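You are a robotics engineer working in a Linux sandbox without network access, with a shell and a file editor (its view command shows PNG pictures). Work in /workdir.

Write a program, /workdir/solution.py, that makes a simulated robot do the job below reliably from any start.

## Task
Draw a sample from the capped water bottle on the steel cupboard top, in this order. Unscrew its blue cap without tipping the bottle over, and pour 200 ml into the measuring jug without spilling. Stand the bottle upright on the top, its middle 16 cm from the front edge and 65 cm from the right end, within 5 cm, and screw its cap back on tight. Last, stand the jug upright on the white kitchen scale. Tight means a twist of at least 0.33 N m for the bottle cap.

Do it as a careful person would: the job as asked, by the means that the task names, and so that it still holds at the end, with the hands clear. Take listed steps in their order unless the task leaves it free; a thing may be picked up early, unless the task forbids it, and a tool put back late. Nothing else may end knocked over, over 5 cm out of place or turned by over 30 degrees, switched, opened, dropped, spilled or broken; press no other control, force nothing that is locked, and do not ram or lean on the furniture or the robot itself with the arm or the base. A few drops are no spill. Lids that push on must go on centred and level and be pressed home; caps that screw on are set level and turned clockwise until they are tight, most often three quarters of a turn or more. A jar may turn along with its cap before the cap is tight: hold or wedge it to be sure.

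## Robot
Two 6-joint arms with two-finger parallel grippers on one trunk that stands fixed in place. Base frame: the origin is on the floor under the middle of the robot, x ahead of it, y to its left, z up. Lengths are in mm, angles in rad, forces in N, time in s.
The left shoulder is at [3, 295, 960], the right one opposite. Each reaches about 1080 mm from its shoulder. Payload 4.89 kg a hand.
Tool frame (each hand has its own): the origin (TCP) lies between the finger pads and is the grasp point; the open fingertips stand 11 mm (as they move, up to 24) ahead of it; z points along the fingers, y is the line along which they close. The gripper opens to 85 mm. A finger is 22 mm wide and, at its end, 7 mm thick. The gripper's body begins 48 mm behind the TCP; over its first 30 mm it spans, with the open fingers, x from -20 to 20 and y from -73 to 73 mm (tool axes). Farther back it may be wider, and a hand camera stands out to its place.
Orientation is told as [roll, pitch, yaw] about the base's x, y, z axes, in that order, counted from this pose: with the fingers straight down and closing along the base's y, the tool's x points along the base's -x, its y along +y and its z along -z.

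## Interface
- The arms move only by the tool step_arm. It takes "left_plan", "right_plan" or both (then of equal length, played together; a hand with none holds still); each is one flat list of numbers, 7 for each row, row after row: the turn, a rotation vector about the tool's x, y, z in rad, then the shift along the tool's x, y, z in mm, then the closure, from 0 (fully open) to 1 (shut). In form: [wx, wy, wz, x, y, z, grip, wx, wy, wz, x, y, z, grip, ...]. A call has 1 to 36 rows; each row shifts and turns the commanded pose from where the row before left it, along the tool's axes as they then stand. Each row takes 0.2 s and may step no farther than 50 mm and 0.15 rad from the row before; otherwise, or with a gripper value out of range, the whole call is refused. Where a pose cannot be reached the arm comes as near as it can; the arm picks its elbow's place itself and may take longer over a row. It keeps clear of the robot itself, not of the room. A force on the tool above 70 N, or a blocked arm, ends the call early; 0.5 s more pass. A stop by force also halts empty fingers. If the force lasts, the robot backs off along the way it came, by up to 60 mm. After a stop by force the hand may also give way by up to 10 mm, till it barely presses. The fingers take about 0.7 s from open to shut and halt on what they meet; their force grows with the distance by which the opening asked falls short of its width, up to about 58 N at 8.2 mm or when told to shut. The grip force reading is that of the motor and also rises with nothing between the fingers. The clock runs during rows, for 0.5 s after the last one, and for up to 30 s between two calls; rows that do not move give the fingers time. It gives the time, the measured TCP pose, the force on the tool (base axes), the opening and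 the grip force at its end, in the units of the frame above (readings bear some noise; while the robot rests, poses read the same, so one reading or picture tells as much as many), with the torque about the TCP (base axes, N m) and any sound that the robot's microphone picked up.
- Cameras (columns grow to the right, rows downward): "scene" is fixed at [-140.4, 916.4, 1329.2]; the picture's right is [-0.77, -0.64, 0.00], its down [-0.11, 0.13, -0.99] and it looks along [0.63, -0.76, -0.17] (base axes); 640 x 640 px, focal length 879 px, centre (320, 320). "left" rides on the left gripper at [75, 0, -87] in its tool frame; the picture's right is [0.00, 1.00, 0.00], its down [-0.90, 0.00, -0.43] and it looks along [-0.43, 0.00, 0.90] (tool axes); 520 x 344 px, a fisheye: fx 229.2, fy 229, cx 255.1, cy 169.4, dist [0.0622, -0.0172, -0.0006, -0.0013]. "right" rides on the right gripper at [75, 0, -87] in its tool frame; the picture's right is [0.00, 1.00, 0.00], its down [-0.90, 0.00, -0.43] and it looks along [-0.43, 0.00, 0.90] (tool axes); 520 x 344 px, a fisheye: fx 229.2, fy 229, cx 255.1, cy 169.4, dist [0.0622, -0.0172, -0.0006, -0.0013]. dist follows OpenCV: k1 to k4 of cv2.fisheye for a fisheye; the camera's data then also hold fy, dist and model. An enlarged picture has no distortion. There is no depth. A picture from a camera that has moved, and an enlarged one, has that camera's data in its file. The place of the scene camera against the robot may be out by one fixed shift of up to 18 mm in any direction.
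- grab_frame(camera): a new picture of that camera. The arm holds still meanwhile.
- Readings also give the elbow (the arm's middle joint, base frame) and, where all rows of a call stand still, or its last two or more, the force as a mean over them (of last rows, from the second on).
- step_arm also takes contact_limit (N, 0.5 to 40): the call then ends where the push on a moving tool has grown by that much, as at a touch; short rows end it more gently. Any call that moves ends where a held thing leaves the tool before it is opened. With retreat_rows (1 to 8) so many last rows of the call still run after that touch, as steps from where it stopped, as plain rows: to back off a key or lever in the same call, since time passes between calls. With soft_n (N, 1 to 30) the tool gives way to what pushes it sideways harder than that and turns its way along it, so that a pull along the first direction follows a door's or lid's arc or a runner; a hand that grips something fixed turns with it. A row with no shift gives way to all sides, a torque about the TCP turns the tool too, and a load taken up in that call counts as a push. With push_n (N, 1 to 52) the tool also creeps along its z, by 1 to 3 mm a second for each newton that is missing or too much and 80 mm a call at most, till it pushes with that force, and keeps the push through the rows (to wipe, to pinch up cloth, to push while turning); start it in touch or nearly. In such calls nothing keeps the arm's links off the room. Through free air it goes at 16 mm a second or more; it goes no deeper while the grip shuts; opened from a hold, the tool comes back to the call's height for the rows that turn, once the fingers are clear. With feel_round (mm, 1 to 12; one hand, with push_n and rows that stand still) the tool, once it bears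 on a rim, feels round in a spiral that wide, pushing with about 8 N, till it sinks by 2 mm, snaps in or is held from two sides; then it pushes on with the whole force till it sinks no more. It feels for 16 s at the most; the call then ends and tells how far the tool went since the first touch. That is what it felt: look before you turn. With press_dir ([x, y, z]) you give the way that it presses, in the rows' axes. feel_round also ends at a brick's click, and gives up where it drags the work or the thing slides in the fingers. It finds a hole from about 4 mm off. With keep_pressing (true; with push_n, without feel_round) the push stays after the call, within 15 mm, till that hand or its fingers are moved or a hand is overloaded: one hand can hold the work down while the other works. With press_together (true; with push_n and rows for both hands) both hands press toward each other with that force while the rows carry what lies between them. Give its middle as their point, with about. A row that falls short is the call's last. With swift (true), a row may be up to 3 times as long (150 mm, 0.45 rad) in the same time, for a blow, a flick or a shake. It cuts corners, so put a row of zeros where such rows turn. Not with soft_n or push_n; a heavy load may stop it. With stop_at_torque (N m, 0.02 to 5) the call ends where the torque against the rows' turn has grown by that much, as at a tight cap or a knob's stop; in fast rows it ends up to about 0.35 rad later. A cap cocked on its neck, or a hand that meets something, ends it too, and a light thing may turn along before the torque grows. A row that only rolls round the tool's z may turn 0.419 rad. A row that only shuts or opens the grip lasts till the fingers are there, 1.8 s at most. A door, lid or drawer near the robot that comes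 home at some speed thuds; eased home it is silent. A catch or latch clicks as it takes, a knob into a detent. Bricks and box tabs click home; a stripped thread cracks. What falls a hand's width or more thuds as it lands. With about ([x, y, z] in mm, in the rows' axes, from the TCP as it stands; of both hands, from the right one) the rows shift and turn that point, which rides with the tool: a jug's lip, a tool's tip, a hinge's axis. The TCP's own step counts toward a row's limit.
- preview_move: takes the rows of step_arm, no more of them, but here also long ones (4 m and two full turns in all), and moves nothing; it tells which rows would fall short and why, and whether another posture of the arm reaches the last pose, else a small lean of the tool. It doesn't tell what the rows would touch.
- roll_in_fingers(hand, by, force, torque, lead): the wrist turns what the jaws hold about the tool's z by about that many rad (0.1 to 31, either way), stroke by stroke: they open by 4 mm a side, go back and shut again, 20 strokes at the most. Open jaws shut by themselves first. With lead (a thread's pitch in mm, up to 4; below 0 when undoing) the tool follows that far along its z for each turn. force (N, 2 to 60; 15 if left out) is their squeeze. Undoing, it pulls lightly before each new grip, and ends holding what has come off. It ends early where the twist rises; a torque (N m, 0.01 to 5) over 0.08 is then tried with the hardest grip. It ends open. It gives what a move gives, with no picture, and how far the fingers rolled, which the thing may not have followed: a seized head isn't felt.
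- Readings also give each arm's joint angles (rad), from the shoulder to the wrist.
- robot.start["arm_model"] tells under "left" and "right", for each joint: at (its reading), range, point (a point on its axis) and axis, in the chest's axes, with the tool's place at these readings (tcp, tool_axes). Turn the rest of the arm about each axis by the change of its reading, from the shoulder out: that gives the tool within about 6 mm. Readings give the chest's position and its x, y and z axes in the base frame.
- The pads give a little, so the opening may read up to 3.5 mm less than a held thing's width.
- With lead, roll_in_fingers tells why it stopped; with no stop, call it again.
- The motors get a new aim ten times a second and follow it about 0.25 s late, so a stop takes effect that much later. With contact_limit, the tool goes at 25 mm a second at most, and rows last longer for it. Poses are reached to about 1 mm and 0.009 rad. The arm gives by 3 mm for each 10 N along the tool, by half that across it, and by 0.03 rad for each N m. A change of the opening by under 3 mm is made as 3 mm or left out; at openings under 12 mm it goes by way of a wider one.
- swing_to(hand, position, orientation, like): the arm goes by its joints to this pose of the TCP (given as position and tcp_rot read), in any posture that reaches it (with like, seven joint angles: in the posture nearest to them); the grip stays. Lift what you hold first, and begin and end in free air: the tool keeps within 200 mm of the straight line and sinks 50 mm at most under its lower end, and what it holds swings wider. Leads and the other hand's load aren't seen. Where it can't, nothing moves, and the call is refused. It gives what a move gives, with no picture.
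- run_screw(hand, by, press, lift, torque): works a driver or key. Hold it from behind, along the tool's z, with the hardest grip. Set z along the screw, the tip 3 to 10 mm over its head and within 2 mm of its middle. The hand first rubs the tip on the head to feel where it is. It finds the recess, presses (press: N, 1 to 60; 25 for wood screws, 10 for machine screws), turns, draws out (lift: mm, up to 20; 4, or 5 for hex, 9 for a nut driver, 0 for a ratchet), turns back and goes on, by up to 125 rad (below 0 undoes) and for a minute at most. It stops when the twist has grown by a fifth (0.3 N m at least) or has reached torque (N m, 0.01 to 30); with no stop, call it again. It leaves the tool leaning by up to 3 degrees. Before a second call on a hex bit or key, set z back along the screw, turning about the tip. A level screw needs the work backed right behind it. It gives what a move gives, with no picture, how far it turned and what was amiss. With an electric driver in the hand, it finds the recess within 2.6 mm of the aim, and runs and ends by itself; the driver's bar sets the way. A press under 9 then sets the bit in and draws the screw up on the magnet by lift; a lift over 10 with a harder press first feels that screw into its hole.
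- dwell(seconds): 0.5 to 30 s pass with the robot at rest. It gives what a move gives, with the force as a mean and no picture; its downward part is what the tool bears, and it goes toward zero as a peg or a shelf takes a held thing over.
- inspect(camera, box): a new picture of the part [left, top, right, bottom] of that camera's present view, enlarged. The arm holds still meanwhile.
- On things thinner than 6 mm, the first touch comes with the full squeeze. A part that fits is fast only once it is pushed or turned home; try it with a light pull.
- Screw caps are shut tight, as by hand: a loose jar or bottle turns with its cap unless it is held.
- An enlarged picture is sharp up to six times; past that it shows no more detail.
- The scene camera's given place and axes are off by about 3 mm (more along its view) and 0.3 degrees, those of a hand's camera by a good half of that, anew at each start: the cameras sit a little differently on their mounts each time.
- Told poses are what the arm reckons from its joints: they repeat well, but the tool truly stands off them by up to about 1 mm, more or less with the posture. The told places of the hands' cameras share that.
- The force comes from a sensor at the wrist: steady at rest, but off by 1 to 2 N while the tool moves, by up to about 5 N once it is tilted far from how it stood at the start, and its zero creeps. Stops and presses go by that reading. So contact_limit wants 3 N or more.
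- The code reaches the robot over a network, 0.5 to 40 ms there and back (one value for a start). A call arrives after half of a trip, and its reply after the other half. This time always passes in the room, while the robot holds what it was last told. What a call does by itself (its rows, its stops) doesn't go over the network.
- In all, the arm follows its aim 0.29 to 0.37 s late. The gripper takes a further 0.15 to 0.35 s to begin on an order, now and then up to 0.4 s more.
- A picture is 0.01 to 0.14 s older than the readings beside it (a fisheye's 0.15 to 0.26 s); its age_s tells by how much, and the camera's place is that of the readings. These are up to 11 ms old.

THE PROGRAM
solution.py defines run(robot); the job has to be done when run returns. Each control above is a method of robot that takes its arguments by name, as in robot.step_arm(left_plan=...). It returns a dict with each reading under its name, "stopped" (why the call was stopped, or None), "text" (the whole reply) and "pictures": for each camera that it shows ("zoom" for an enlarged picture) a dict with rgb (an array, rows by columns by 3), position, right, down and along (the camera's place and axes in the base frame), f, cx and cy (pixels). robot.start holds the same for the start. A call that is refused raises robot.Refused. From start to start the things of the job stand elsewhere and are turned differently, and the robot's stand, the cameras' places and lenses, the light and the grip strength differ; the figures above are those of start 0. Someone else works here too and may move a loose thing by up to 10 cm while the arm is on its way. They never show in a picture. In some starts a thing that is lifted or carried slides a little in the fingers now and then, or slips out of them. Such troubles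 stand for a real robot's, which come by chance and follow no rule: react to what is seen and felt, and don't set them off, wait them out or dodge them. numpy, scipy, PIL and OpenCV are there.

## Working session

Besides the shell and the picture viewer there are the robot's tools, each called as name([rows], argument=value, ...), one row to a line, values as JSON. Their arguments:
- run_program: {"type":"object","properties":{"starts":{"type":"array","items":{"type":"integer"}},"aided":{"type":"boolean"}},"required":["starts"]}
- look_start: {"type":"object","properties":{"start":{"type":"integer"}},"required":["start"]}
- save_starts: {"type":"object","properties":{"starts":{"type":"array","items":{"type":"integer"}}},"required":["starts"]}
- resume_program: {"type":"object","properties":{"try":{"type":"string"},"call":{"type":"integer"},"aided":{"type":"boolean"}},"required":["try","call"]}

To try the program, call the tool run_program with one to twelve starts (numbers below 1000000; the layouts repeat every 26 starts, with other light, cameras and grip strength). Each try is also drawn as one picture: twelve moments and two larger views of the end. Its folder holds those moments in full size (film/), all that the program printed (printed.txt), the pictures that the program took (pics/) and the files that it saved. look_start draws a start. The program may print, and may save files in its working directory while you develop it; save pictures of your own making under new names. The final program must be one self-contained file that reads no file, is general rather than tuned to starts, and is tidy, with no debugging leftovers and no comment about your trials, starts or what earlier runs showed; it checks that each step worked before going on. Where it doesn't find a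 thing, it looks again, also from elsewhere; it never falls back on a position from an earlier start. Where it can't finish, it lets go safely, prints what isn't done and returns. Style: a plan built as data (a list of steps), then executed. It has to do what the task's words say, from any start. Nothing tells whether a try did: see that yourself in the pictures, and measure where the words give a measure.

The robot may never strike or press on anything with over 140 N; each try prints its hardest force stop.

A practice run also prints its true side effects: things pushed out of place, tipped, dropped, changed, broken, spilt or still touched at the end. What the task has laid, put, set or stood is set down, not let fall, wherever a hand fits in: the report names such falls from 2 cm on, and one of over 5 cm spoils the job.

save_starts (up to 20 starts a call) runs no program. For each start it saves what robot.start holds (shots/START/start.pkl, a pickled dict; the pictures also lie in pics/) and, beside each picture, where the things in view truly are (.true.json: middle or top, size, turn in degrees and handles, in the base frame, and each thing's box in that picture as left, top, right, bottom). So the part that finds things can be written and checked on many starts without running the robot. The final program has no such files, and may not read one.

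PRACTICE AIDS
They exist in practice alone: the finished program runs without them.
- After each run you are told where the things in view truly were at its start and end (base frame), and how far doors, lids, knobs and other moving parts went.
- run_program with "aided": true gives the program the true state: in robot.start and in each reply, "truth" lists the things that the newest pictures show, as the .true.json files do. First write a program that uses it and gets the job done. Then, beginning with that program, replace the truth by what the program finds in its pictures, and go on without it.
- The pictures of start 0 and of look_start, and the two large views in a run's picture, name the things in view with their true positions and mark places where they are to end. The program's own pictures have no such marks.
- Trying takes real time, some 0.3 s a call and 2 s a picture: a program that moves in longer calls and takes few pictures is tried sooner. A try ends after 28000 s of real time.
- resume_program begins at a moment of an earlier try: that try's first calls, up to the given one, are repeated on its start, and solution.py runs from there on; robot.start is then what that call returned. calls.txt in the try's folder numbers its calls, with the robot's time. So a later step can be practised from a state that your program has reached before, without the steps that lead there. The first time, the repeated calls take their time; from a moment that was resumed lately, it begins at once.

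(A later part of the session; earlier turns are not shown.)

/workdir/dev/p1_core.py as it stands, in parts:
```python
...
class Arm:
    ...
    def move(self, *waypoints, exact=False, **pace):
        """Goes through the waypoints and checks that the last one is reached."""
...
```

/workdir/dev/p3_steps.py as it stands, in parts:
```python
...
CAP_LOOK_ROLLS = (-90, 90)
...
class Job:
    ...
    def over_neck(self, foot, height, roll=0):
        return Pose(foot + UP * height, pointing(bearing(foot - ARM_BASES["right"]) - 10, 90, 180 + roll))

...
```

```bash
cd /workdir/dev; cat p3_steps.py; cat log.py aid.py lg.py cam.py mont.py
```

```text
# -------------------------------------------------------------------- the job

RIGHT_PARK = Pose(np.array([470.0, -430.0, 1320.0]), pointing(0, 90, 180))
LEFT_LEVEL = Pose(np.array([490.0, 190.0, 1250.0]), pointing(-30))
LEFT_LEVEL_JOINTS = (0, -0.4, 0, 2.0, 0, -1.0, 0)
LEFT_DIPPED = Pose(np.array([600.0, 230.0, 1250.0]), pointing(-20, 50, 180))
LEFT_DIPPED_JOINTS = (0, 0, 0, 1.5, 2.0, 1.5, 0)
WORK_AREA = np.array([830.0, 0.0, TOP_Z + 70])
OVERVIEW_EYES = ([560, -170, 1440], [640, -20, 1440], [600, -330, 1400])
BOTTLE_GRIP_GAP = 43.0
CAP_GRIP_Z = CAP_TOP_Z + 2
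CAP_LOOK_ROLLS = (-90, 90)
RIM_GRIP_GAP = 40.0
RIM_GRIP_DEPTH = 8.0


@dataclass(frozen=True)
class Hold:
    """Where the held bottle's foot and axis lie in the tool's axes."""
    foot: np.ndarray
    axis: np.ndarray

    def tool_pose(self, height, place, yaw, tilt=0.0, spin=0.0):
        """The tool pose that puts the point at this height of the bottle's axis at the place."""
        axes = turn(heading(yaw), tilt) @ pointing(yaw + spin) @ turn_onto(self.axis, AHEAD)
        return Pose(place - axes @ (self.foot + height * self.axis), axes)

    def balls(self, tool):
        return bottle_balls(tool.to_base(self.foot), tool.axes @ self.axis)

    def tilt(self, tool):
        return lean(tool.axes @ self.axis)


PLAIN_HOLD = Hold(-WAIST_Z * AHEAD, AHEAD)


@dataclass(frozen=True)
class Pouring:
    """A way to tilt the held bottle with its mouth over the jug."""
    hold: Hold
    jug: Standing
    yaw: float
    spin: float
    short: float

    def pose(self, tilt):
        """The lowest pose at this tilt that keeps the hand and the bottle off the jug."""
        aim = self.jug.foot - self.short * heading(bearing(self.jug.foot - ARM_BASES["left"]))
        aim = aim - 6 * np.cross(heading(self.yaw), UP)
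        tool = self.hold.tool_pose(MOUTH_Z, aim + UP * (JUG_HEIGHT + 35), self.yaw, tilt, self.spin)
        balls = np.vstack([self.hold.balls(tool), hand_balls("left", tool, True, 50)])
        raised = 0
        while clearance(balls + [0, 0, raised, 0], jug_posts(self.jug)) < 13:
            raised += 2
        return tool.raised(raised)


class Job:
    def __init__(self, robot):
        self.link = Link(robot)
        self.left = Arm(self.link, "left")
        self.right = Arm(self.link, "right")
        self.corner = self.bottle = self.jug = self.scale = None
        self.hold = PLAIN_HOLD

    def survey(self):
        self.right.move(RIGHT_PARK)
        self.corner = find_corner(self.right.picture())
        self.left.swing(LEFT_LEVEL, LEFT_LEVEL_JOINTS)
        views = []
        for eye in OVERVIEW_EYES[:2]:
            self.right.move(self.right.viewing(np.array(eye, float), WORK_AREA))
            views.append(self.right.close_up(WORK_AREA, 330))
        self.bottle = find_bottle(views)
        self.jug = find_jug(views, TOP_Z)
        self.scale = find_scale([self.right.picture()])
        self.right.move(self.right.viewing(self.jug.foot + [-230, -130, 480], self.jug.foot + UP * 110))
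        self.jug = find_jug([self.right.close_up(self.jug.foot + UP * 110, 150)], TOP_Z)
        self.right.move(RIGHT_PARK.shifted([60, 130, 0]))

    def grasp_at(self, foot):
        """The level grasp at the waist of a bottle standing there that best avoids the jug."""
        def merit(yaw):
            grasp = PLAIN_HOLD.tool_pose(0, foot, yaw)
            room = min(clearance(hand_balls("left", grasp.backed(back), True, FULL_GAP), jug_posts(self.jug))
                       for back in (0, 50, 100, 150))
            return min(room, 50) - 0.2 * abs(yaw + 30)
        return PLAIN_HOLD.tool_pose(0, foot, max(range(-50, 21, 5), key=merit))

    def take_bottle(self):
        self.left.set_jaws(FULL_GAP)
        for _ in range(5):
            grasp = self.grasp_at(self.bottle.foot)
            self.left.move(grasp.backed(150).at_height(self.left.pose.position[2]), grasp.backed(150))
            seen = find_bottle([self.left.picture()], self.bottle)
            moved, self.bottle = apart(seen.foot, self.bottle.foot) > 15, seen
            if moved:
                continue
            grasp = Pose(self.bottle.foot + UP * WAIST_Z, grasp.axes)
            self.left.move(grasp.backed(65), speed=80)
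            seen = find_bottle([self.left.picture()], self.bottle)
            moved, self.bottle = apart(seen.foot, self.bottle.foot) > 8, seen
            if moved:
                self.left.move(grasp.backed(150), speed=80)
                continue
            grasp = Pose(self.bottle.foot + UP * WAIST_Z, grasp.axes)
            self.left.move(grasp, speed=50, exact=True)
            self.empty_load = self.left.load()
            self.left.set_jaws(BOTTLE_GRIP_GAP)
            self.hold = find_hold(self.left.picture(), self.left.pose, PLAIN_HOLD)
            return
        raise Trouble("the bottle keeps moving")

    def over_neck(self, foot, height, roll=0):
        return Pose(foot + UP * height, pointing(bearing(foot - ARM_BASES["right"]) - 10, 90, 180 + roll))

    def centre_over(self, foot, height, finder):
        found = []
        for roll in CAP_LOOK_ROLLS:
            self.right.move(self.over_neck(foot, height, roll))
            found.append(finder(self.right.close_up(foot + UP * MOUTH_Z, 45), foot))
        return np.mean(found, axis=0)

    def unscrew_cap(self):
        foot = self.bottle.foot
        self.right.set_jaws(56)
        self.right.move(self.over_neck(foot, 305, CAP_LOOK_ROLLS[0]))
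        foot = self.centre_over(foot, 295, find_cap)
        self.right.move(self.over_neck(foot, 275), exact=True)
        self.right.move(self.over_neck(foot, CAP_GRIP_Z), speed=30, exact=True)
        reply = self.link.call("roll_in_fingers", hand="right", by=-15, force=30, lead=-CAP_LEAD, torque=1.5)
        print(reply["stopped"], reply["fingers rolled"])
        self.right.closure = 1.0
        self.right.picture()
        self.right.move(self.right.pose.raised(50), speed=30)
        self.right.picture()
        self.right.move(self.over_neck(foot, 310))
        self.right.picture()

    def look_at_jug(self):
        target = self.jug.foot + UP * 110
        self.right.move(self.right.viewing(at_height(self.jug.foot + [-270, -230, 0], 1350), target))
        return find_jug([self.right.close_up(target, 190)], TOP_Z, self.jug)

    def plan_pouring(self, first_tilt, last_tilt):
        def merit(way):
            poses = [way.pose(tilt) for tilt in (first_tilt, last_tilt)]
            slack = min(wrist("left", pose, True)[1] for pose in poses)
            return (3 * min(slack, 20) - 0.3 * poses[1].position[2] - 0.5 * way.spin - 0.7 * way.short
                    - 0.3 * abs(way.yaw + 10))
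        ways = [Pouring(self.hold, self.jug, yaw, spin, short)
                for yaw in range(-40, 21, 10) for spin in (0, 12, 24) for short in (0, 15)]
        return max(ways, key=merit)

    def pour(self):
        self.jug = self.look_at_jug()
        self.left.picture()
        self.left.move(self.left.pose.raised(15), speed=25)
        print("weight", self.left.load() - self.empty_load)
        self.hold = find_hold(self.left.picture(), self.left.pose, self.hold)
        high = self.left.pose.at_height(TOP_Z + JUG_HEIGHT + 25 + WAIST_Z)
        self.left.move(high, speed=80)
        stage = np.array([730.0, 130.0, TOP_Z + 310])
        views = []
        for tilt in (0, 25, 45):
            self.left.move(self.hold.tool_pose(WAIST_Z, stage, -15, tilt), speed=80, spin=15)
            self.left.load()
            views.append((self.left.picture(), self.left.pose))
        print("weight", self.left.load() - self.empty_load)
        volume = find_volume(views, self.hold)
        ready = tilt_keeping(volume) - 10
        last = tilt_keeping(volume - SAMPLE_ML)
        for _ in range(4):
            way = self.plan_pouring(ready, last)
            print("way", way.yaw, way.spin, way.short, [wrist("left", way.pose(t), True)[1] for t in (ready, last)])
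            over = way.pose(ready)
            self.left.move(over.backed(60).raised(40), speed=80, spin=12)
            self.left.move(over, speed=50, spin=12)
            self.hold = find_hold(self.left.picture(), self.left.pose, self.hold)
            seen = self.look_at_jug()
            moved, self.jug = apart(seen.foot, self.jug.foot) > 10, seen
            if not moved:
                break
        for part in (0.5, 0.85, 1.0):
            tilt = tilt_keeping(volume - part * SAMPLE_ML)
            now = self.hold.tilt(self.left.pose)
            onset = tilt_keeping(volume) - 1
            if now < onset:
                self.left.move(way.pose(onset), speed=30, spin=4)
            self.left.move(way.pose(tilt), speed=10, spin=0.9, exact=True)
            print("flow", [round(self.left.load(2.0), 2) for _ in range(6)], self.hold.tilt(self.left.pose), tilt)
            self.left.picture()
        for tilt in (75, 60):
            self.left.move(way.pose(tilt), speed=40, spin=10)
            self.left.load()
            self.left.picture()
        self.left.move(self.left.pose.raised(50), speed=80)
        self.left.move(self.hold.tool_pose(WAIST_Z, stage, -15, 45), speed=80, spin=15)
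        self.left.move(self.hold.tool_pose(WAIST_Z, stage, -15, 0), speed=80, spin=15)
        print("weight", self.left.load() - self.empty_load)

    def set_bottle_down(self, foot):
        grasp = self.grasp_at(foot)
        yaw = bearing(grasp.axes[:, 2])
        down = self.hold.tool_pose(0, foot, yaw)
        self.left.move(down.at_height(self.left.pose.position[2]), speed=80)
        self.left.move(down.raised(15), speed=80)
        self.hold = find_hold(self.left.picture(), self.left.pose, self.hold)
        down = self.hold.tool_pose(0, foot, yaw)
        self.left.move(down.raised(7), speed=30, exact=True)
        print("touched", self.left.feel(down.raised(-8), 4), self.left.pose.position - down.position)
        self.left.set_jaws(70)
        self.left.move(grasp, speed=20, exact=True)
        self.left.set_jaws(BOTTLE_GRIP_GAP)
        self.hold = find_hold(self.left.picture(), self.left.pose, PLAIN_HOLD)
        self.bottle = Standing(foot)

    @property
    def place(self):
        return self.corner.pose.to_base([PLACE_FROM_FRONT, PLACE_FROM_RIGHT, 0])

    def cap_slack(self, foot):
        return wrist("right", self.over_neck(foot, 310), False)[1]

    def bring_bottle_into_reach(self):
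        if self.cap_slack(self.bottle.foot) > 3:
            return
        spots = [self.corner.pose.to_base([x, y, 0]) for x in range(100, 220, 20) for y in range(700, 800, 20)]
        spots = [spot for spot in spots if self.cap_slack(spot) > 15 and apart(spot, self.place) > PLACE_TOLERANCE + 20]
        self.left.move(self.left.pose.raised(15), speed=25)
        self.hold = find_hold(self.left.picture(), self.left.pose, self.hold)
        self.set_bottle_down(min(spots, key=lambda spot: apart(spot, self.bottle.foot)))

    def stand_bottle(self):
        self.jug = self.look_at_jug()
        self.right.move(RIGHT_PARK.shifted([60, 100, 0]))
        self.hold = find_hold(self.left.picture(), self.left.pose, self.hold)
        self.set_bottle_down(self.place)

    def screw_cap_on(self):
        foot = self.bottle.foot
        self.right.move(self.over_neck(foot, 310))
        self.right.picture()
        foot = self.centre_over(foot, 305, find_mouth)
        self.right.move(self.over_neck(foot, CAP_GRIP_Z + 22), speed=40, exact=True)
        self.right.picture()
        print("touched", self.right.feel(self.over_neck(foot, CAP_GRIP_Z - 2), 5), self.right.pose.position)
        reply = self.link.call("roll_in_fingers", hand="right", by=15, force=30, lead=CAP_LEAD, torque=0.55)
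        print(reply["stopped"], reply["fingers rolled"], self.right.pose.position)
        self.right.set_jaws(0)
        before = self.right.reading("torque")[2]
        stopped = self.right.travel(self.right.pose.rolled(25), spin=6, stop_at_torque=0.55)
        print("twist", self.right.reading("torque")[2] - before, stopped, self.right.gap)
        self.right.set_jaws(56)
        self.right.move(self.right.pose.raised(55), speed=60)
        self.right.picture()
        self.left.picture()

    def let_go_of_bottle(self):
        self.right.move(RIGHT_PARK)
        self.left.set_jaws(FULL_GAP)
        self.left.move(self.left.pose.backed(150), speed=70)
        find_bottle([self.left.picture()], self.bottle)
        self.left.move(self.left.pose.at_height(LEFT_LEVEL.position[2]), LEFT_LEVEL)
        self.left.swing(LEFT_DIPPED, LEFT_DIPPED_JOINTS)

    def rim_grasp(self):
        """The pinch of the jug's wall that is in reach and best avoids the spout, the handle and the bottle."""
        def grasp(angle, side, dip):
            along = heading(angle + side)
            axes = turn(np.cross(UP, heading(angle)), 2.4) @ pointing(bearing(along), dip, 180)
            return Pose(self.jug.foot + (JUG_RIM_RADIUS - 1) * heading(angle) + UP * (JUG_HEIGHT - RIM_GRIP_DEPTH), axes)

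        def merit(choice):
            angle, side, dip = choice
            pose = grasp(*choice)
            from_handle = abs(wrapped(angle - self.jug.yaw))
            slack = min(wrist("left", pose.raised(up), False)[1] for up in (0, 50))
            balls = hand_balls("left", pose, False, RIM_GRIP_GAP, fingers=False)
            room = min(clearance(balls[1:], jug_posts(self.jug)), clearance(balls, bottle_posts(self.bottle)) - 15)
            return (4 * min(slack, 15) + 3 * min(room, 12) + 2 * min(from_handle - 40, 130 - from_handle, 8)
                    - 0.25 * abs(wrapped(angle + side + 20)) - 0.4 * abs(dip - 55))
        choices = [(angle, side, dip) for angle in range(0, 360, 10) for side in (-90, 90)
                   for dip in (70, 55, 45, 36, 28) if -100 <= wrapped(angle + side) <= 50]
        best = max(choices, key=merit)
        print("rim grasp", best, merit(best), wrist("left", grasp(*best), False)[1])
        return grasp(*best)

    def take_jug(self):
        self.jug = self.look_at_jug()
        self.scale = find_scale([self.right.picture()])
        self.left.set_jaws(RIM_GRIP_GAP)
        for _ in range(5):
            grasp = self.rim_grasp()
            self.left.move(grasp.raised(110).shifted(-60 * heading(bearing(grasp.position - ARM_BASES["left"]))))
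            self.left.move(grasp.raised(45), speed=80)
            self.left.picture()
            seen = self.look_at_jug()
            moved, self.jug = apart(seen.foot, self.jug.foot) > 8, seen
            if moved:
                self.left.move(self.left.pose.raised(60).shifted([-60, 20, 0]))
                continue
            print("touched", self.left.feel(grasp, 5, speed=20))
            self.left.picture()
            self.empty_load = self.left.load()
            self.left.set_jaws(0)
            print("gap", self.left.gap, self.left.reading("gripper_force"))
            return

    def stand_jug_on_scale(self):
        start = self.left.pose
        in_hand = start.to_local(self.jug.foot)
        self.left.move(start.raised(38), speed=30)
        print("weight", self.left.load() - self.empty_load, self.left.gap)
        self.left.picture()
        self.right.close_up(self.jug.foot + UP * 130, 190)
        axes = turn(UP, wrapped(-20 - bearing(start.axes[:, 2]))) @ start.axes
        down = Pose(self.scale.foot + UP * SCALE_HEIGHT - axes @ in_hand, axes)
        self.left.move(down.raised(20), speed=60, spin=15)
        self.left.picture()
        self.right.move(self.right.viewing(np.array([560.0, -140.0, 1380.0]), self.scale.foot + UP * 60))
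        self.right.close_up(self.scale.foot + UP * 60, 220)
        print("touched", self.left.feel(down.raised(-10), 4), self.left.pose.position - down.position)
        self.left.set_jaws(RIM_GRIP_GAP)
        self.left.move(self.left.pose.raised(60), speed=50)
        self.left.move(self.left.viewing(self.scale.foot + [-190, 170, 400], self.scale.foot + [0, 70, 20]))
        self.right.close_up(self.scale.foot + UP * 60, 220)
        self.left.close_up(self.scale.foot + [0, 100, 18], 70)


PLAN = [
    ("find the things on the top", Job.survey),
    ("take hold of the bottle", Job.take_bottle),
    ("bring the cap into the right hand's reach", Job.bring_bottle_into_reach),
    ("unscrew the cap", Job.unscrew_cap),
    ("pour the sample into the jug", Job.pour),
    ("stand the bottle on its place", Job.stand_bottle),
    ("screw the cap on tight", Job.screw_cap_on),
    ("let go of the bottle", Job.let_go_of_bottle),
    ("take hold of the jug", Job.take_jug),
    ("stand the jug on the scale", Job.stand_jug_on_scale),
]


def run(robot):
    job = Job(robot)
    for index, (what, step) in enumerate(PLAN):
        try:
            print("==", what, job.link.readings["time_s"])
            step(job)
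        except Trouble as trouble:
            print(f"Could not {what}: {trouble}")
            print("Not done: " + "; ".join(name for name, _ in PLAN[index:]))
            return
    print("The job is done.")

# ---- development logging
import json as _json, sys as _sys
_T={}; _LOG=open('log.jsonl','w'); _call=Link.call
def _logged(self,control,**k):
    r=_call(self,control,**k)
    for t in (r.get('truth') or []): _T[t['name']]=t
    f=_sys._getframe(1); st=[]
    while f:
        st.append(f'{f.f_code.co_name}:{f.f_lineno}'); f=f.f_back
        if f and f.f_code.co_name=='run': break
    rec={a:b for a,b in r.items() if a not in('text','pictures','arm_model') and 'chest' not in a and not isinstance(b,dict)}
    rec.update(control=control,stack=st[::-1],args={a:b for a,b in k.items() if 'plan' not in a},pics=list(r.get('pictures') or []))
    rec['extra']=[l for l in r['text'].split('\n') if not l.startswith(('left_','right_','chest','time_s','left joints','right joints','taken')) and 'it has an f' not in l]
    _LOG.write(_json.dumps(rec,default=lambda o:np.asarray(o).tolist())+'\n'); _LOG.flush()
    return r
Link.call=_logged

_run=run
def run(robot):
    for t in robot.start['truth']: _T[t['name']]=t
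    _run(robot)
def _st(n,z=TOP_Z): t=_T[n]; return Standing(at_height(t.get('centre') or t['top'],z),t['yaw'])
def find_corner(p): return Standing(_st('kitchen scale pan').foot+[-125,-994,0])
def find_bottle(v,near=None): return _st('capped water bottle')
def find_jug(v,z,near=None): return _st('measuring jug',z)
def find_scale(v,near=None): return _st('kitchen scale pan')
def find_hold(p,tool,near): return PLAIN_HOLD
def find_cap(v,foot): return _st('bottle cap').foot
def find_mouth(v,foot): return _st('capped water bottle').foot
def find_volume(v,hold): return 460.
import json,sys,glob,numpy as np
def recs(run):
    d=glob.glob(f'/workdir/runs/{int(run):03d}_*')[0]; return d,[json.loads(l) for l in open(d+'/log.jsonl')]
if __name__=='__main__':
    d,R=recs(sys.argv[1]); a=int(sys.argv[2]); b=int(sys.argv[3]) if len(sys.argv)>3 else None; h=sys.argv[4] if len(sys.argv)>4 else 'right'
    for i,r in list(enumerate(R,1))[a:b]:
        print(i,r.get('time_s'),r['control'],[s for s in r['stack'] if s.split(':')[0] not in('play','travel','call','<listcomp>')][-2:],r.get(h+'_position'),r.get(h+'_tcp_rot'),'F',r.get(h+'_force'),'gap',r.get(h+'_finger_gap'),r.get(h+'_joint angles') if len(sys.argv)>5 else '',r['extra'])
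import json, numpy as np, cv2
from PIL import Image
def load(f):
    d=json.load(open(f.replace('.png','.json')))
    for k in ('position','right','down','along','dist'):
        if k in d: d[k]=np.array(d[k],float)
    d['rgb']=np.array(Image.open(f).convert('RGB')); return d
def proj(c,P):
    v=(np.asarray(P,float)-c['position'])@np.c_[c['right'],c['down'],c['along']]
    if 'dist' in c:
        r=np.hypot(v[...,0],v[...,1])+1e-9; t=np.arctan2(r,v[...,2]); k=c['dist']
        s=t*(1+k[0]*t**2+k[1]*t**4+k[2]*t**6+k[3]*t**8)/r
    else: s=1/v[...,2]
    return np.stack([c['cx']+c['f']*v[...,0]*s,c['cy']+c.get('fy',c['f'])*v[...,1]*s],-1)
def warp(c,P):
    uv=proj(c,P).astype(np.float32); return cv2.remap(c['rgb'],uv[...,0],uv[...,1],cv2.INTER_LINEAR)
def side(c,xy,half,z0,z1,s=4):
    d=np.r_[np.array(xy)-c['position'][:2],0]; d/=np.linalg.norm(d); r=np.cross(d,[0,0,1])
    U,Z=np.meshgrid(np.arange(-half,half,1/s),np.arange(z1,z0,-1/s))
    im=warp(c,np.r_[xy,0]+U[...,None]*r+Z[...,None]*np.array([0,0,1])).copy()
    for z in range(int(np.ceil(z0/10)*10),z1,10):
        y=int((z1-z)*s); cv2.line(im,(0,y),(12,y),(255,255,0)); cv2.putText(im,str(z-900),(14,y+4),0,.35,(255,255,0))
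    for u in range(-int(half//10)*10,half,10):
        x=int((u+half)*s); cv2.line(im,(x,0),(x,10),(255,255,0)); cv2.putText(im,str(u),(x-8,22),0,.35,(255,255,0))
    return im
import sys
from PIL import Image, ImageDraw
def mont(files,out,cols=3,w=None):
    ims=[Image.open(f).convert('RGB') if isinstance(f,str) else Image.fromarray(f) for f in files]
    if w: ims=[i.resize((w,round(i.height*w/i.width)),Image.LANCZOS) for i in ims]
    W=max(i.width for i in ims); rows=[ims[k:k+cols] for k in range(0,len(ims),cols)]
    H=[max(i.height for i in r) for r in rows]
    im=Image.new('RGB',(W*min(cols,len(ims)),sum(H))); y=0;k=0
    for r,h in zip(rows,H):
        for j,i in enumerate(r):
            im.paste(i,(j*W,y))
            if isinstance(files[k],str): ImageDraw.Draw(im).text((j*W+3,y+3),'/'.join(files[k].split('/')[-3::2]),fill=(255,0,0))
            k+=1
        y+=h
    im.save(out)
if __name__=='__main__':
    mont(sys.argv[4:],sys.argv[1],int(sys.argv[2]),int(sys.argv[3]) or None)
```

```bash
cd /workdir/dev; python3 lg.py 10 112 135 right q | cut -c1-420; ls ../runs; cat ../shots/0/pics/*right*.true.json | head -150
```

```text
113 None grab_frame ['picture:404', 'picture:305'] None None F None gap None None []
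114 232.6 step_arm ['set_bottle_down:631', 'move:377'] [530.7, -329.9, 1320.3] [-0.001, 0.005, 0.007] F [0.1, 0.6, -0.1] gap 31.3 [-0.094, 0.028, 0.0, 1.072, 1.094, 1.573, -0.101] []
115 234.1 step_arm ['set_bottle_down:632', 'feel:389'] [530.7, -330.0, 1320.3] [-0.001, 0.005, 0.007] F [0.3, 0.8, -0.1] gap 31.3 [-0.094, 0.028, 0.0, 1.072, 1.094, 1.573, -0.101] ["stopped in row 5 (left hand): the force on the tool changed by as much as was asked; the commanded pose now lies on the row's line, as far along as the tool got"]
116 235.3 step_arm ['set_bottle_down:633', 'set_jaws:346'] [530.7, -329.9, 1320.3] [-0.001, 0.005, 0.007] F [0.1, 0.6, -0.2] gap 31.3 [-0.094, 0.028, 0.0, 1.072, 1.094, 1.573, -0.101] []
117 236.2 step_arm ['set_bottle_down:634', 'move:377'] [530.7, -329.8, 1320.3] [-0.001, 0.005, 0.007] F [0.3, 0.6, -0.1] gap 31.3 [-0.094, 0.028, 0.0, 1.072, 1.094, 1.573, -0.101] []
118 237.0 step_arm ['set_bottle_down:634', 'move:382'] [530.7, -329.9, 1320.3] [-0.001, 0.004, 0.007] F [0.2, 0.6, -0.3] gap 31.3 [-0.094, 0.028, 0.0, 1.072, 1.094, 1.573, -0.101] []
119 237.8 step_arm ['set_bottle_down:634', 'move:382'] [530.7, -329.9, 1320.3] [-0.001, 0.004, 0.007] F [0.1, 0.8, -0.2] gap 31.3 [-0.094, 0.028, 0.0, 1.072, 1.094, 1.573, -0.101] []
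120 238.7 step_arm ['set_bottle_down:634', 'move:382'] [530.7, -329.8, 1320.3] [-0.001, 0.005, 0.007] F [0.3, 0.8, -0.3] gap 31.3 [-0.094, 0.028, 0.0, 1.072, 1.094, 1.573, -0.101] []
121 240.1 step_arm ['set_bottle_down:635', 'set_jaws:346'] [530.7, -329.9, 1320.3] [-0.001, 0.004, 0.007] F [0.2, 0.9, -0.2] gap 31.3 [-0.094, 0.028, 0.0, 1.072, 1.094, 1.573, -0.101] []
122 None grab_frame ['picture:404', 'picture:305'] None None F None gap None None []
123 242.7 step_arm ['screw_cap_on:663', 'move:377'] [699.4, -149.2, 1209.9] [0.0, 0.002, 0.229] F [-0.3, 0.4, -0.2] gap 30.7 [0.206, 0.513, 0.0, 0.74, 1.253, 1.571, -0.023] []
124 None grab_frame ['picture:404', 'picture:305'] None None F None gap None None []
125 247.0 step_arm ['centre_over:541', 'move:377'] [699.0, -149.5, 1204.9] [0.002, 0.002, 1.801] F [-0.2, 0.5, -0.3] gap 30.7 [0.208, 0.51, 0.0, 0.761, 1.269, 1.573, -1.593] []
126 None inspect ['close_up:407', 'enlarged:315'] None None F None gap None None []
127 251.2 step_arm ['centre_over:541', 'move:377'] [698.5, -147.1, 1204.6] [0.004, 0.0, -3.014] F [0.0, 0.1, -0.2] gap 30.7 [0.211, 0.51, 0.0, 0.761, 1.271, 1.574, -3.058] ['right hand out of reach, approached as far as the arm can: row 18 (row 18: joint 6 at its end (1 is at the shoulder); short by 1.0 mm and 0.14 rad)']
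128 252.5 step_arm ['centre_over:541', 'move:382'] [698.7, -145.7, 1204.6] [0.003, 0.0, -3.007] F [-0.6, 0.3, 0.1] gap 30.7 [0.213, 0.511, 0.0, 0.759, 1.269, 1.574, -3.063] ['right hand out of reach, approached as far as the arm can: row 3 (row 3: joint 6 at its end (1 is at the shoulder); short by 1.0 mm and 0.052 rad)']
129 253.7 step_arm ['centre_over:541', 'move:382'] [697.7, -143.3, 1204.6] [0.016, -0.004, -3.006] F [-0.4, 0.2, -0.4] gap 30.7 [0.222, 0.518, 0.0, 0.749, 1.26, 1.587, -3.056] ['right hand out of reach, approached as far as the arm can: row 3 (row 3: joint 6 at its end (1 is at the shoulder); short by 1.0 mm and 0.052 rad)']
130 254.9 step_arm ['centre_over:541', 'move:382'] [698.1, -141.8, 1204.7] [0.024, 0.002, -2.997] F [-0.4, 0.0, -0.7] gap 30.7 [0.225, 0.517, 0.0, 0.75, 1.267, 1.595, -3.06] ['right hand out of reach, approached as far as the arm can: row 3 (row 3: joint 6 at its end (1 is at the shoulder); short by 1.0 mm and 0.052 rad)']
003_start2
004_start2
005_start2
006_start2
007_start2
008_start0
009_start0
010_start0
{"time_s": 0.0, "things": [{"name": "capped water bottle", "centre": [752.0, -81.0, 1017.0], "size": [65.0, 62.0, 234.0], "yaw": -71.0, "tilt": 0, "foot_top_z": [900.0, 1134.0], "box": [276, 239, 314, 310]}, {"name": "measuring jug", "centre": [996.0, 27.0, 972.0], "size": [173.0, 120.0, 145.0], "yaw": -178.0, "tilt": 0, "foot_top_z": [900.0, 1045.0], "handles": [[916.0, 24.0, 980.0]], "box": [302, 285, 336, 321]}, {"name": "packing cupboard top", "top": [842.0, -100.0, 900.0], "size": [1390.0, 576.0], "yaw": -90.0}, {"name": "kitchen scale pan", "top": [665.0, 194.0, 918.0], "size": [146.0, 140.0], "yaw": 180.0}, {"name": "bottle cap", "centre": [752.0, -81.0, 1130.0], "size": [32.0, 31.0, 14.0], "yaw": -71.0, "tilt": 0, "foot_top_z":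 [1123.0, 1137.0]}]}
```

```bash
cd /workdir/dev; python3 - <<'E'
s=open('p3_steps.py').read()
s=s.replace("self.right.move(self.over_neck(foot, height, roll))\n            found","self.right.move(self.over_neck(foot, height), self.over_neck(foot, height, roll))\n            found")
s=s.replace("self.right.move(self.over_neck(foot, 305, CAP_LOOK_ROLLS[0]))","self.right.move(self.over_neck(foot, 305))")
open('p3_steps.py','w').write(s)
E
cat p1_core.py p3_steps.py log.py aid.py > ../solution.py
```

```text
(no output)
```

run_program(starts=[0,1,3,4], aided=true)

```text
start 0: the program ran to its end; ended at 364 s after 172 calls; force stops 0; side effects: none; picture: runs/011_start0/film.png
truly, at the start (base frame, mm): capped water bottle middle [752.0, -81.0, 1017.0], turned -71.0 degrees; measuring jug middle [996.0, 27.0, 972.0], turned -178.0 degrees; packing cupboard top top [842.0, -100.0, 900.0], turned -90.0 degrees; kitchen scale pan top [665.0, 194.0, 918.0], turned 180.0 degrees; bottle cap middle [752.0, -81.0, 1130.0], turned -71.0 degrees
truly, at the end (base frame, mm): capped water bottle middle [709.0, -157.0, 1017.0], turned -68.0 degrees; measuring jug middle [657.0, 194.0, 990.0], turned 175.0 degrees; packing cupboard top top [842.0, -100.0, 900.0], turned -90.0 degrees; kitchen scale pan top [665.0, 194.0, 918.0], turned -180.0 degrees; bottle cap middle [709.0, -157.0, 1130.0], turned -69.0 degrees; kitchen scale tare button middle [610.0, 298.0, 919.0], slid to -0.0 (shut 0.0, open 2.0); kitchen scale middle [665.0, 212.0, 909.0], turned -180.0 degrees; sponge middle [688.0, 500.0, 916.0]
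truly, parts that move: kitchen scale tare button slides from 0 (shut) to 2 (open) mm: -0 at the start, -0 to -0 on the way, -0 at the end
== find the things on the top 0.0
== take hold of the bottle 16.6
== bring the cap into the right hand's reach 28.7
touched True [ 0.2  0.1 -0.2]
== unscrew the cap 40.1
it has come off its thread and is still held -8.901
== pour the sample into the jug 111.4
weight 5.67
weight 5.34
way -10 0 0 [np.float64(30.32717475549464), np.float64(36.030794923349845)]
flow [0.13, 0.04, -0.02, -0.07, -0.11, -0.08] 81.9212950886554 81.90908871520952
flow [-0.09, -0.26, -0.39, -0.36, -0.33, -0.31] 84.61419672577026 84.58522270064991
flow [-0.75, -0.81, -0.82, -0.76, -0.76, -0.79] 85.98929543408424 85.68444532289195
weight 3.43
== stand the bottle on its place 222.7
touched True [0.  0.3 1.5]
== screw the cap on tight 242.9
touched True [ 709.4 -156.  1140.6]
the twist at the wrist rose to the torque asked for 6.144 [ 710.6 -156.1 1138. ]
twist 0.19 stopped in row 6 (right hand): the torque grew by the amount asked; the commanded pose is now the measured one 30.7
== let go of the bottle 309.8
== take hold of the jug 325.6
rim grasp (70, -90, 45) 108.0 35.69011958250496
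touched False
gap 6.8 57.5
== stand the jug on the scale 343.3
weight 4.43 6.8
touched True [-0.46248433 -0.24431453  1.        ]
The job is done.

start 1: the program ran to its end; ended at 101 s after 36 calls; force stops 0; side effects: sealed/cap on the floor; sealed is still touched; picture: runs/011_start1/film.png
truly, at the start (base frame, mm): capped water bottle middle [709.0, -91.0, 1017.0], turned -33.0 degrees; measuring jug middle [837.0, -90.0, 972.0], turned -98.0 degrees; packing cupboard top top [842.0, -100.0, 900.0], turned -90.0 degrees; kitchen scale pan top [665.0, 194.0, 918.0], turned -180.0 degrees; bottle cap middle [709.0, -91.0, 1130.0], turned -33.0 degrees; kitchen scale tare button middle [610.0, 298.0, 919.0], slid to -0.0 (shut 0.0, open 2.0)
truly, at the end (base frame, mm): capped water bottle middle [710.0, -90.0, 1017.0], turned -34.0 degrees; measuring jug middle [837.0, -90.0, 972.0], turned -98.0 degrees; packing cupboard top top [842.0, -100.0, 900.0], turned -90.0 degrees; kitchen scale pan top [665.0, 194.0, 918.0], turned -180.0 degrees; bottle cap middle [539.0, -246.0, 999.0], turned -53.0 degrees; kitchen scale middle [665.0, 212.0, 909.0], turned -180.0 degrees; funnel middle [1008.0, -200.0, 962.0], turned -180.0 degrees; ink pad middle [978.0, 200.0, 908.0], turned -90.0 degrees
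truly, parts that move: kitchen scale tare button slides from 0 (shut) to 2 (open) mm: -0 at the start, -0 to -0 on the way, -0 at the end
== find the things on the top 0.0
== take hold of the bottle 15.7
== bring the cap into the right hand's reach 27.6
== unscrew the cap 27.6
it has come off its thread and is still held -8.901
== pour the sample into the jug 98.4
Could not pour the sample into the jug: the right hand did not get to its aim: stopped in row 9 (right hand): the held thing left the tool; the commanded pose is now the measured one
Not done: pour the sample into the jug; stand the bottle on its place; screw the cap on tight; let go of the bottle; take hold of the jug; stand the jug on the scale

start 3: the program ran to its end; ended at 354 s after 159 calls; force stops 0; side effects: none; picture: runs/011_start3/film.png
truly, at the start (base frame, mm): capped water bottle middle [713.0, -94.0, 1017.0], turned 28.0 degrees; measuring jug middle [894.0, 23.0, 972.0], turned 99.0 degrees; packing cupboard top top [842.0, -100.0, 900.0], turned -90.0 degrees; kitchen scale pan top [665.0, 194.0, 918.0], turned 180.0 degrees; bottle cap middle [713.0, -94.0, 1130.0], turned 28.0 degrees; kitchen scale tare button middle [610.0, 298.0, 919.0], slid to -0.0 (shut 0.0, open 2.0); kitchen scale middle [665.0, 212.0, 909.0], turned 180.0 degrees
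truly, at the end (base frame, mm): capped water bottle middle [699.0, -150.0, 1017.0], turned 39.0 degrees; measuring jug middle [663.0, 206.0, 990.0], turned 117.0 degrees; packing cupboard top top [842.0, -100.0, 900.0], turned -90.0 degrees; bottle cap middle [699.0, -150.0, 1130.0], turned -131.0 degrees; kitchen scale tare button middle [610.0, 298.0, 919.0], slid to -0.0 (shut 0.0, open 2.0); kitchen scale middle [665.0, 212.0, 909.0], turned 180.0 degrees; sponge middle [688.0, 500.0, 916.0]
truly, parts that move: kitchen scale tare button slides from 0 (shut) to 2 (open) mm: -0 at the start, -0 to -0 on the way, -0 at the end; descaler spray trigger turns from 0 (shut) to 20 (open) degrees: -0 at the start, -0 to -0 on the way, -0 at the end
== find the things on the top 0.0
== take hold of the bottle 16.3
== bring the cap into the right hand's reach 29.5
== unscrew the cap 29.5
it has come off its thread and is still held -8.901
== pour the sample into the jug 101.1
weight 5.37
weight 5.39
way -10 0 0 [np.float64(115.77006106030774), np.float64(116.91637892781137)]
flow [4.01, 3.89, 3.81, 3.76, 3.74, 3.73] 81.80670352962925 81.90908871520952
flow [2.98, 2.83, 2.79, 2.73, 2.74, 2.69] 84.67149250528334 84.58522270064991
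flow [2.84, 2.71, 2.68, 2.69, 2.66, 2.67] 85.93199965457116 85.68444532289195
weight 3.96
== stand the bottle on its place 210.7
touched True [-0.4 -0.6  6.1]
== screw the cap on tight 230.4
touched False [ 700.6 -151.  1137.3]
the twist at the wrist rose to the torque asked for 7.976 [ 700.2 -150.9 1133.9]
twist 0.14 stopped in row 6 (right hand): the torque grew by the amount asked; the commanded pose is now the measured one 31.2
== let go of the bottle 301.0
== take hold of the jug 317.3
rim grasp (50, -90, 55) 107.0 68.7638118783957
touched False
gap 6.5 65.4
== stand the jug on the scale 334.4
weight 4.53 6.5
touched True [ 0.46161052 -0.19785202 -0.4       ]
The job is done.

start 4: the program ran to its end; ended at 350 s after 161 calls; force stops 0; side effects: none; picture: runs/011_start4/film.png
truly, at the start (base frame, mm): capped water bottle middle [696.0, -94.0, 1017.0], turned 64.0 degrees; measuring jug middle [861.0, -14.0, 972.0], turned -14.0 degrees; packing cupboard top top [842.0, -100.0, 900.0], turned -90.0 degrees; kitchen scale pan top [665.0, 194.0, 918.0], turned 180.0 degrees; bottle cap middle [696.0, -94.0, 1130.0], turned 64.0 degrees
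truly, at the end (base frame, mm): capped water bottle middle [700.0, -150.0, 1017.0], turned 59.0 degrees; measuring jug middle [691.0, 196.0, 990.0], turned 17.0 degrees; packing cupboard top top [842.0, -100.0, 900.0], turned -90.0 degrees; kitchen scale pan top [665.0, 194.0, 918.0], turned 180.0 degrees; bottle cap middle [700.0, -150.0, 1130.0], turned 53.0 degrees; kitchen scale tare button middle [610.0, 298.0, 919.0], slid to -0.0 (shut 0.0, open 2.0); kitchen scale middle [665.0, 212.0, 909.0], turned 180.0 degrees; sponge middle [688.0, 500.0, 916.0]
truly, parts that move: kitchen scale tare button slides from 0 (shut) to 2 (open) mm: -0 at the start, -0 to -0 on the way, -0 at the end
== find the things on the top 0.0
== take hold of the bottle 15.8
== bring the cap into the right hand's reach 30.2
== unscrew the cap 30.2
it has come off its thread and is still held -8.901
== pour the sample into the jug 102.0
weight 5.12
weight 4.7700000000000005
way -10 0 0 [np.float64(133.4917998472224), np.float64(140.80335550461314)]
flow [-0.84, -0.96, -1.04, -1.11, -1.11, -1.13] 81.97859086816848 81.90908871520952
flow [-1.19, -1.35, -1.43, -1.48, -1.49, -1.5] 84.4996051667441 84.58522270064991
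flow [-1.31, -1.42, -1.49, -1.51, -1.55, -1.56] 85.81740809554499 85.68444532289195
weight 2.91
== stand the bottle on its place 211.3
touched True [ 0.4 -0.7  0.4]
== screw the cap on tight 229.4
touched True [ 702.5 -150.9 1142.7]
the twist at the wrist rose to the torque asked for 6.126 [ 703.3 -150.5 1139.6]
twist 0.18 stopped in row 7 (right hand): the torque grew by the amount asked; the commanded pose is now the measured one 30.8
== let go of the bottle 297.5
== take hold of the jug 313.6
rim grasp (70, -90, 55) 112.0 110.95321513162514
touched False
gap 6.5 60.4
== stand the jug on the scale 330.4
weight 4.11 6.5
touched True [ 0.32665821 -0.0754228   8.        ]
The job is done.
```

View /workdir/runs/011_start0/film.png

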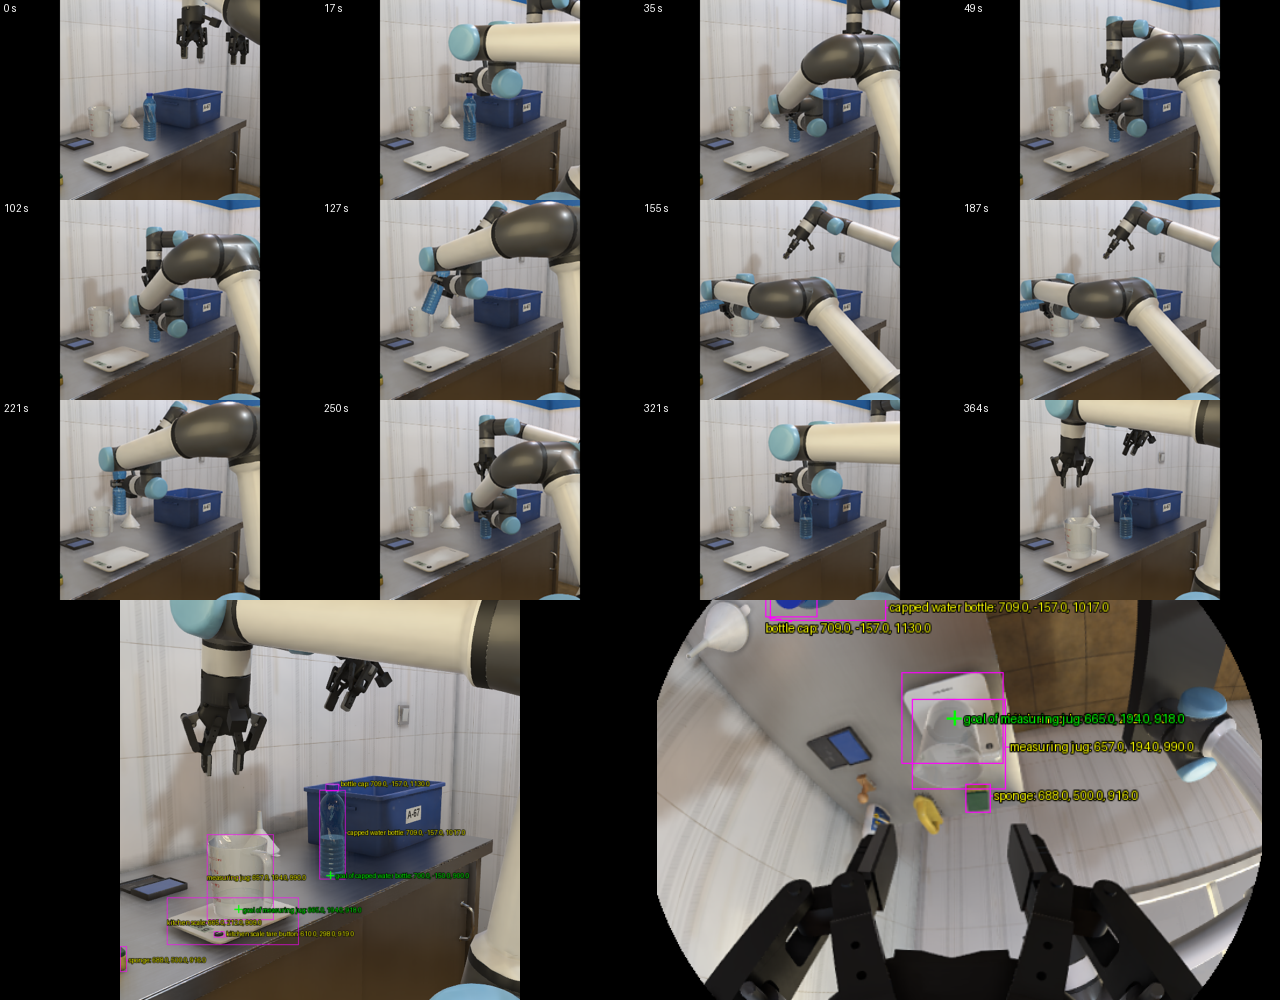

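```bash
cd /workdir/dev; cat > lg.py <<'E'
import json,sys,glob,numpy as np
def recs(run):
    run=str(run)
    if '_' in run: n,s=run.split('_'); d=f'/workdir/runs/{int(n):03d}_start{s}'
    else: d=glob.glob(f'/workdir/runs/{int(run):03d}_*')[0]
    R=[json.loads(l) for l in open(d+'/log.jsonl')]
    P=sorted(glob.glob(d+'/pics/*.png'))[3:]; k=0
    for r in R:
        r['files']=P[k:k+len(r['pics'])]; k+=len(r['pics'])
    return d,R
if __name__=='__main__':
    d,R=recs(sys.argv[1]); a=int(sys.argv[2]); b=int(sys.argv[3]) if len(sys.argv)>3 else None; h=sys.argv[4] if len(sys.argv)>4 else 'right'
    for i,r in list(enumerate(R,1))[a:b]:
        st=[s for s in r['stack'] if s.split(':')[0] not in('play','travel','call','<listcomp>','enlarged')][-2:]
        if r['control'] in('grab_frame','inspect'): print(i,r['control'],st,[f.split('/')[-1] for f in r['files']]); continue
        print(i,r.get('time_s'),r['control'],st,r.get(h+'_position'),r.get(h+'_tcp_rot'),'F',r.get(h+'_force'),'gap',r.get(h+'_finger_gap'),r.get(h+'_gripper_force'),r.get(h+'_joint angles') if len(sys.argv)>5 else '',r['extra'])
E
python3 lg.py 11_1 22 40 right | cut -c1-330; ls ../runs/011_start1/pics | head -50
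```

```text
23 31.7 step_arm ['unscrew_cap:548', 'move:377'] [709.0, -91.2, 1205.4] [0.0, 0.004, 0.291] F [-0.1, -0.2, -0.2] gap 56.2 0.0  []
24 35.9 step_arm ['centre_over:541', 'move:377'] [709.3, -91.2, 1195.5] [0.002, 0.0, 1.868] F [0.1, -0.8, -0.8] gap 56.2 0.1  []
25 inspect ['centre_over:542', 'close_up:407'] ['030_zoom.png']
26 43.6 step_arm ['centre_over:541', 'move:377'] [709.2, -91.0, 1195.5] [-0.002, -0.002, -1.275] F [0.2, 0.0, -0.1] gap 56.2 0.0  []
27 inspect ['centre_over:542', 'close_up:407'] ['033_zoom.png']
28 47.8 step_arm ['unscrew_cap:550', 'move:377'] [710.1, -90.4, 1175.4] [-0.002, 0.0, 0.293] F [0.0, -0.2, -0.3] gap 56.2 0.0  []
29 49.8 step_arm ['unscrew_cap:551', 'move:377'] [710.3, -90.2, 1138.3] [-0.002, 0.0, 0.291] F [0.0, -0.5, -0.2] gap 56.2 0.1  []
30 89.5 roll_in_fingers ['unscrew_cap:552'] [710.2, -90.5, 1148.5] [-0.01, -0.009, 2.899] F [-0.3, -0.8, -0.8] gap 30.3 62.9  ['fingers rolled: -8.901', 'strokes: 4', 'stopped: it has come off its thread and is still held']
31 grab_frame ['picture:404', 'picture:305'] ['039_right.png']
32 92.0 step_arm ['unscrew_cap:556', 'move:377'] [710.1, -90.7, 1198.1] [-0.01, -0.009, 2.899] F [0.0, 0.4, 0.1] gap 30.3 62.4  []
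33 grab_frame ['picture:404', 'picture:305'] ['041_right.png']
34 98.4 step_arm ['unscrew_cap:558', 'move:377'] [709.8, -90.5, 1210.8] [0.0, -0.002, 0.298] F [0.1, -0.6, -0.1] gap 30.3 62.6  []
35 grab_frame ['picture:404', 'picture:305'] ['044_right.png']
36 100.9 step_arm ['look_at_jug:563', 'move:377'] [653.3, -248.2, 1322.4] [-0.002, -0.61, 0.71] F [0.5, 0.2, 0.4] gap 0.0 33.7  ['heard: thud', 'stopped in row 9 (right hand): the held thing left the tool; the commanded pose is now the measured one']
000_left.json
000_left.png
000_right.json
000_right.png
000_scene.json
000_scene.png
002_right.json
002_right.png
007_zoom.json
007_zoom.png
010_zoom.json
010_zoom.png
011_right.json
011_right.png
013_zoom.json
013_zoom.png
018_left.json
018_left.png
020_left.json
020_left.png
025_left.json
025_left.png
030_zoom.json
030_zoom.png
033_zoom.json
033_zoom.png
039_right.json
039_right.png
041_right.json
041_right.png
044_right.json
044_right.png
```

```bash
cd /workdir/dev; F=""; for s in 0 3 4; do F="$F $(ls ../runs/011_start$s/pics/*.png | tail -3)"; done; python3 mont.py /tmp/a.png 3 520 $F ../runs/011_start1/pics/039_right.png ../runs/011_start1/pics/041_right.png ../runs/011_start1/pics/044_right.png
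```

```text
(no output)
```

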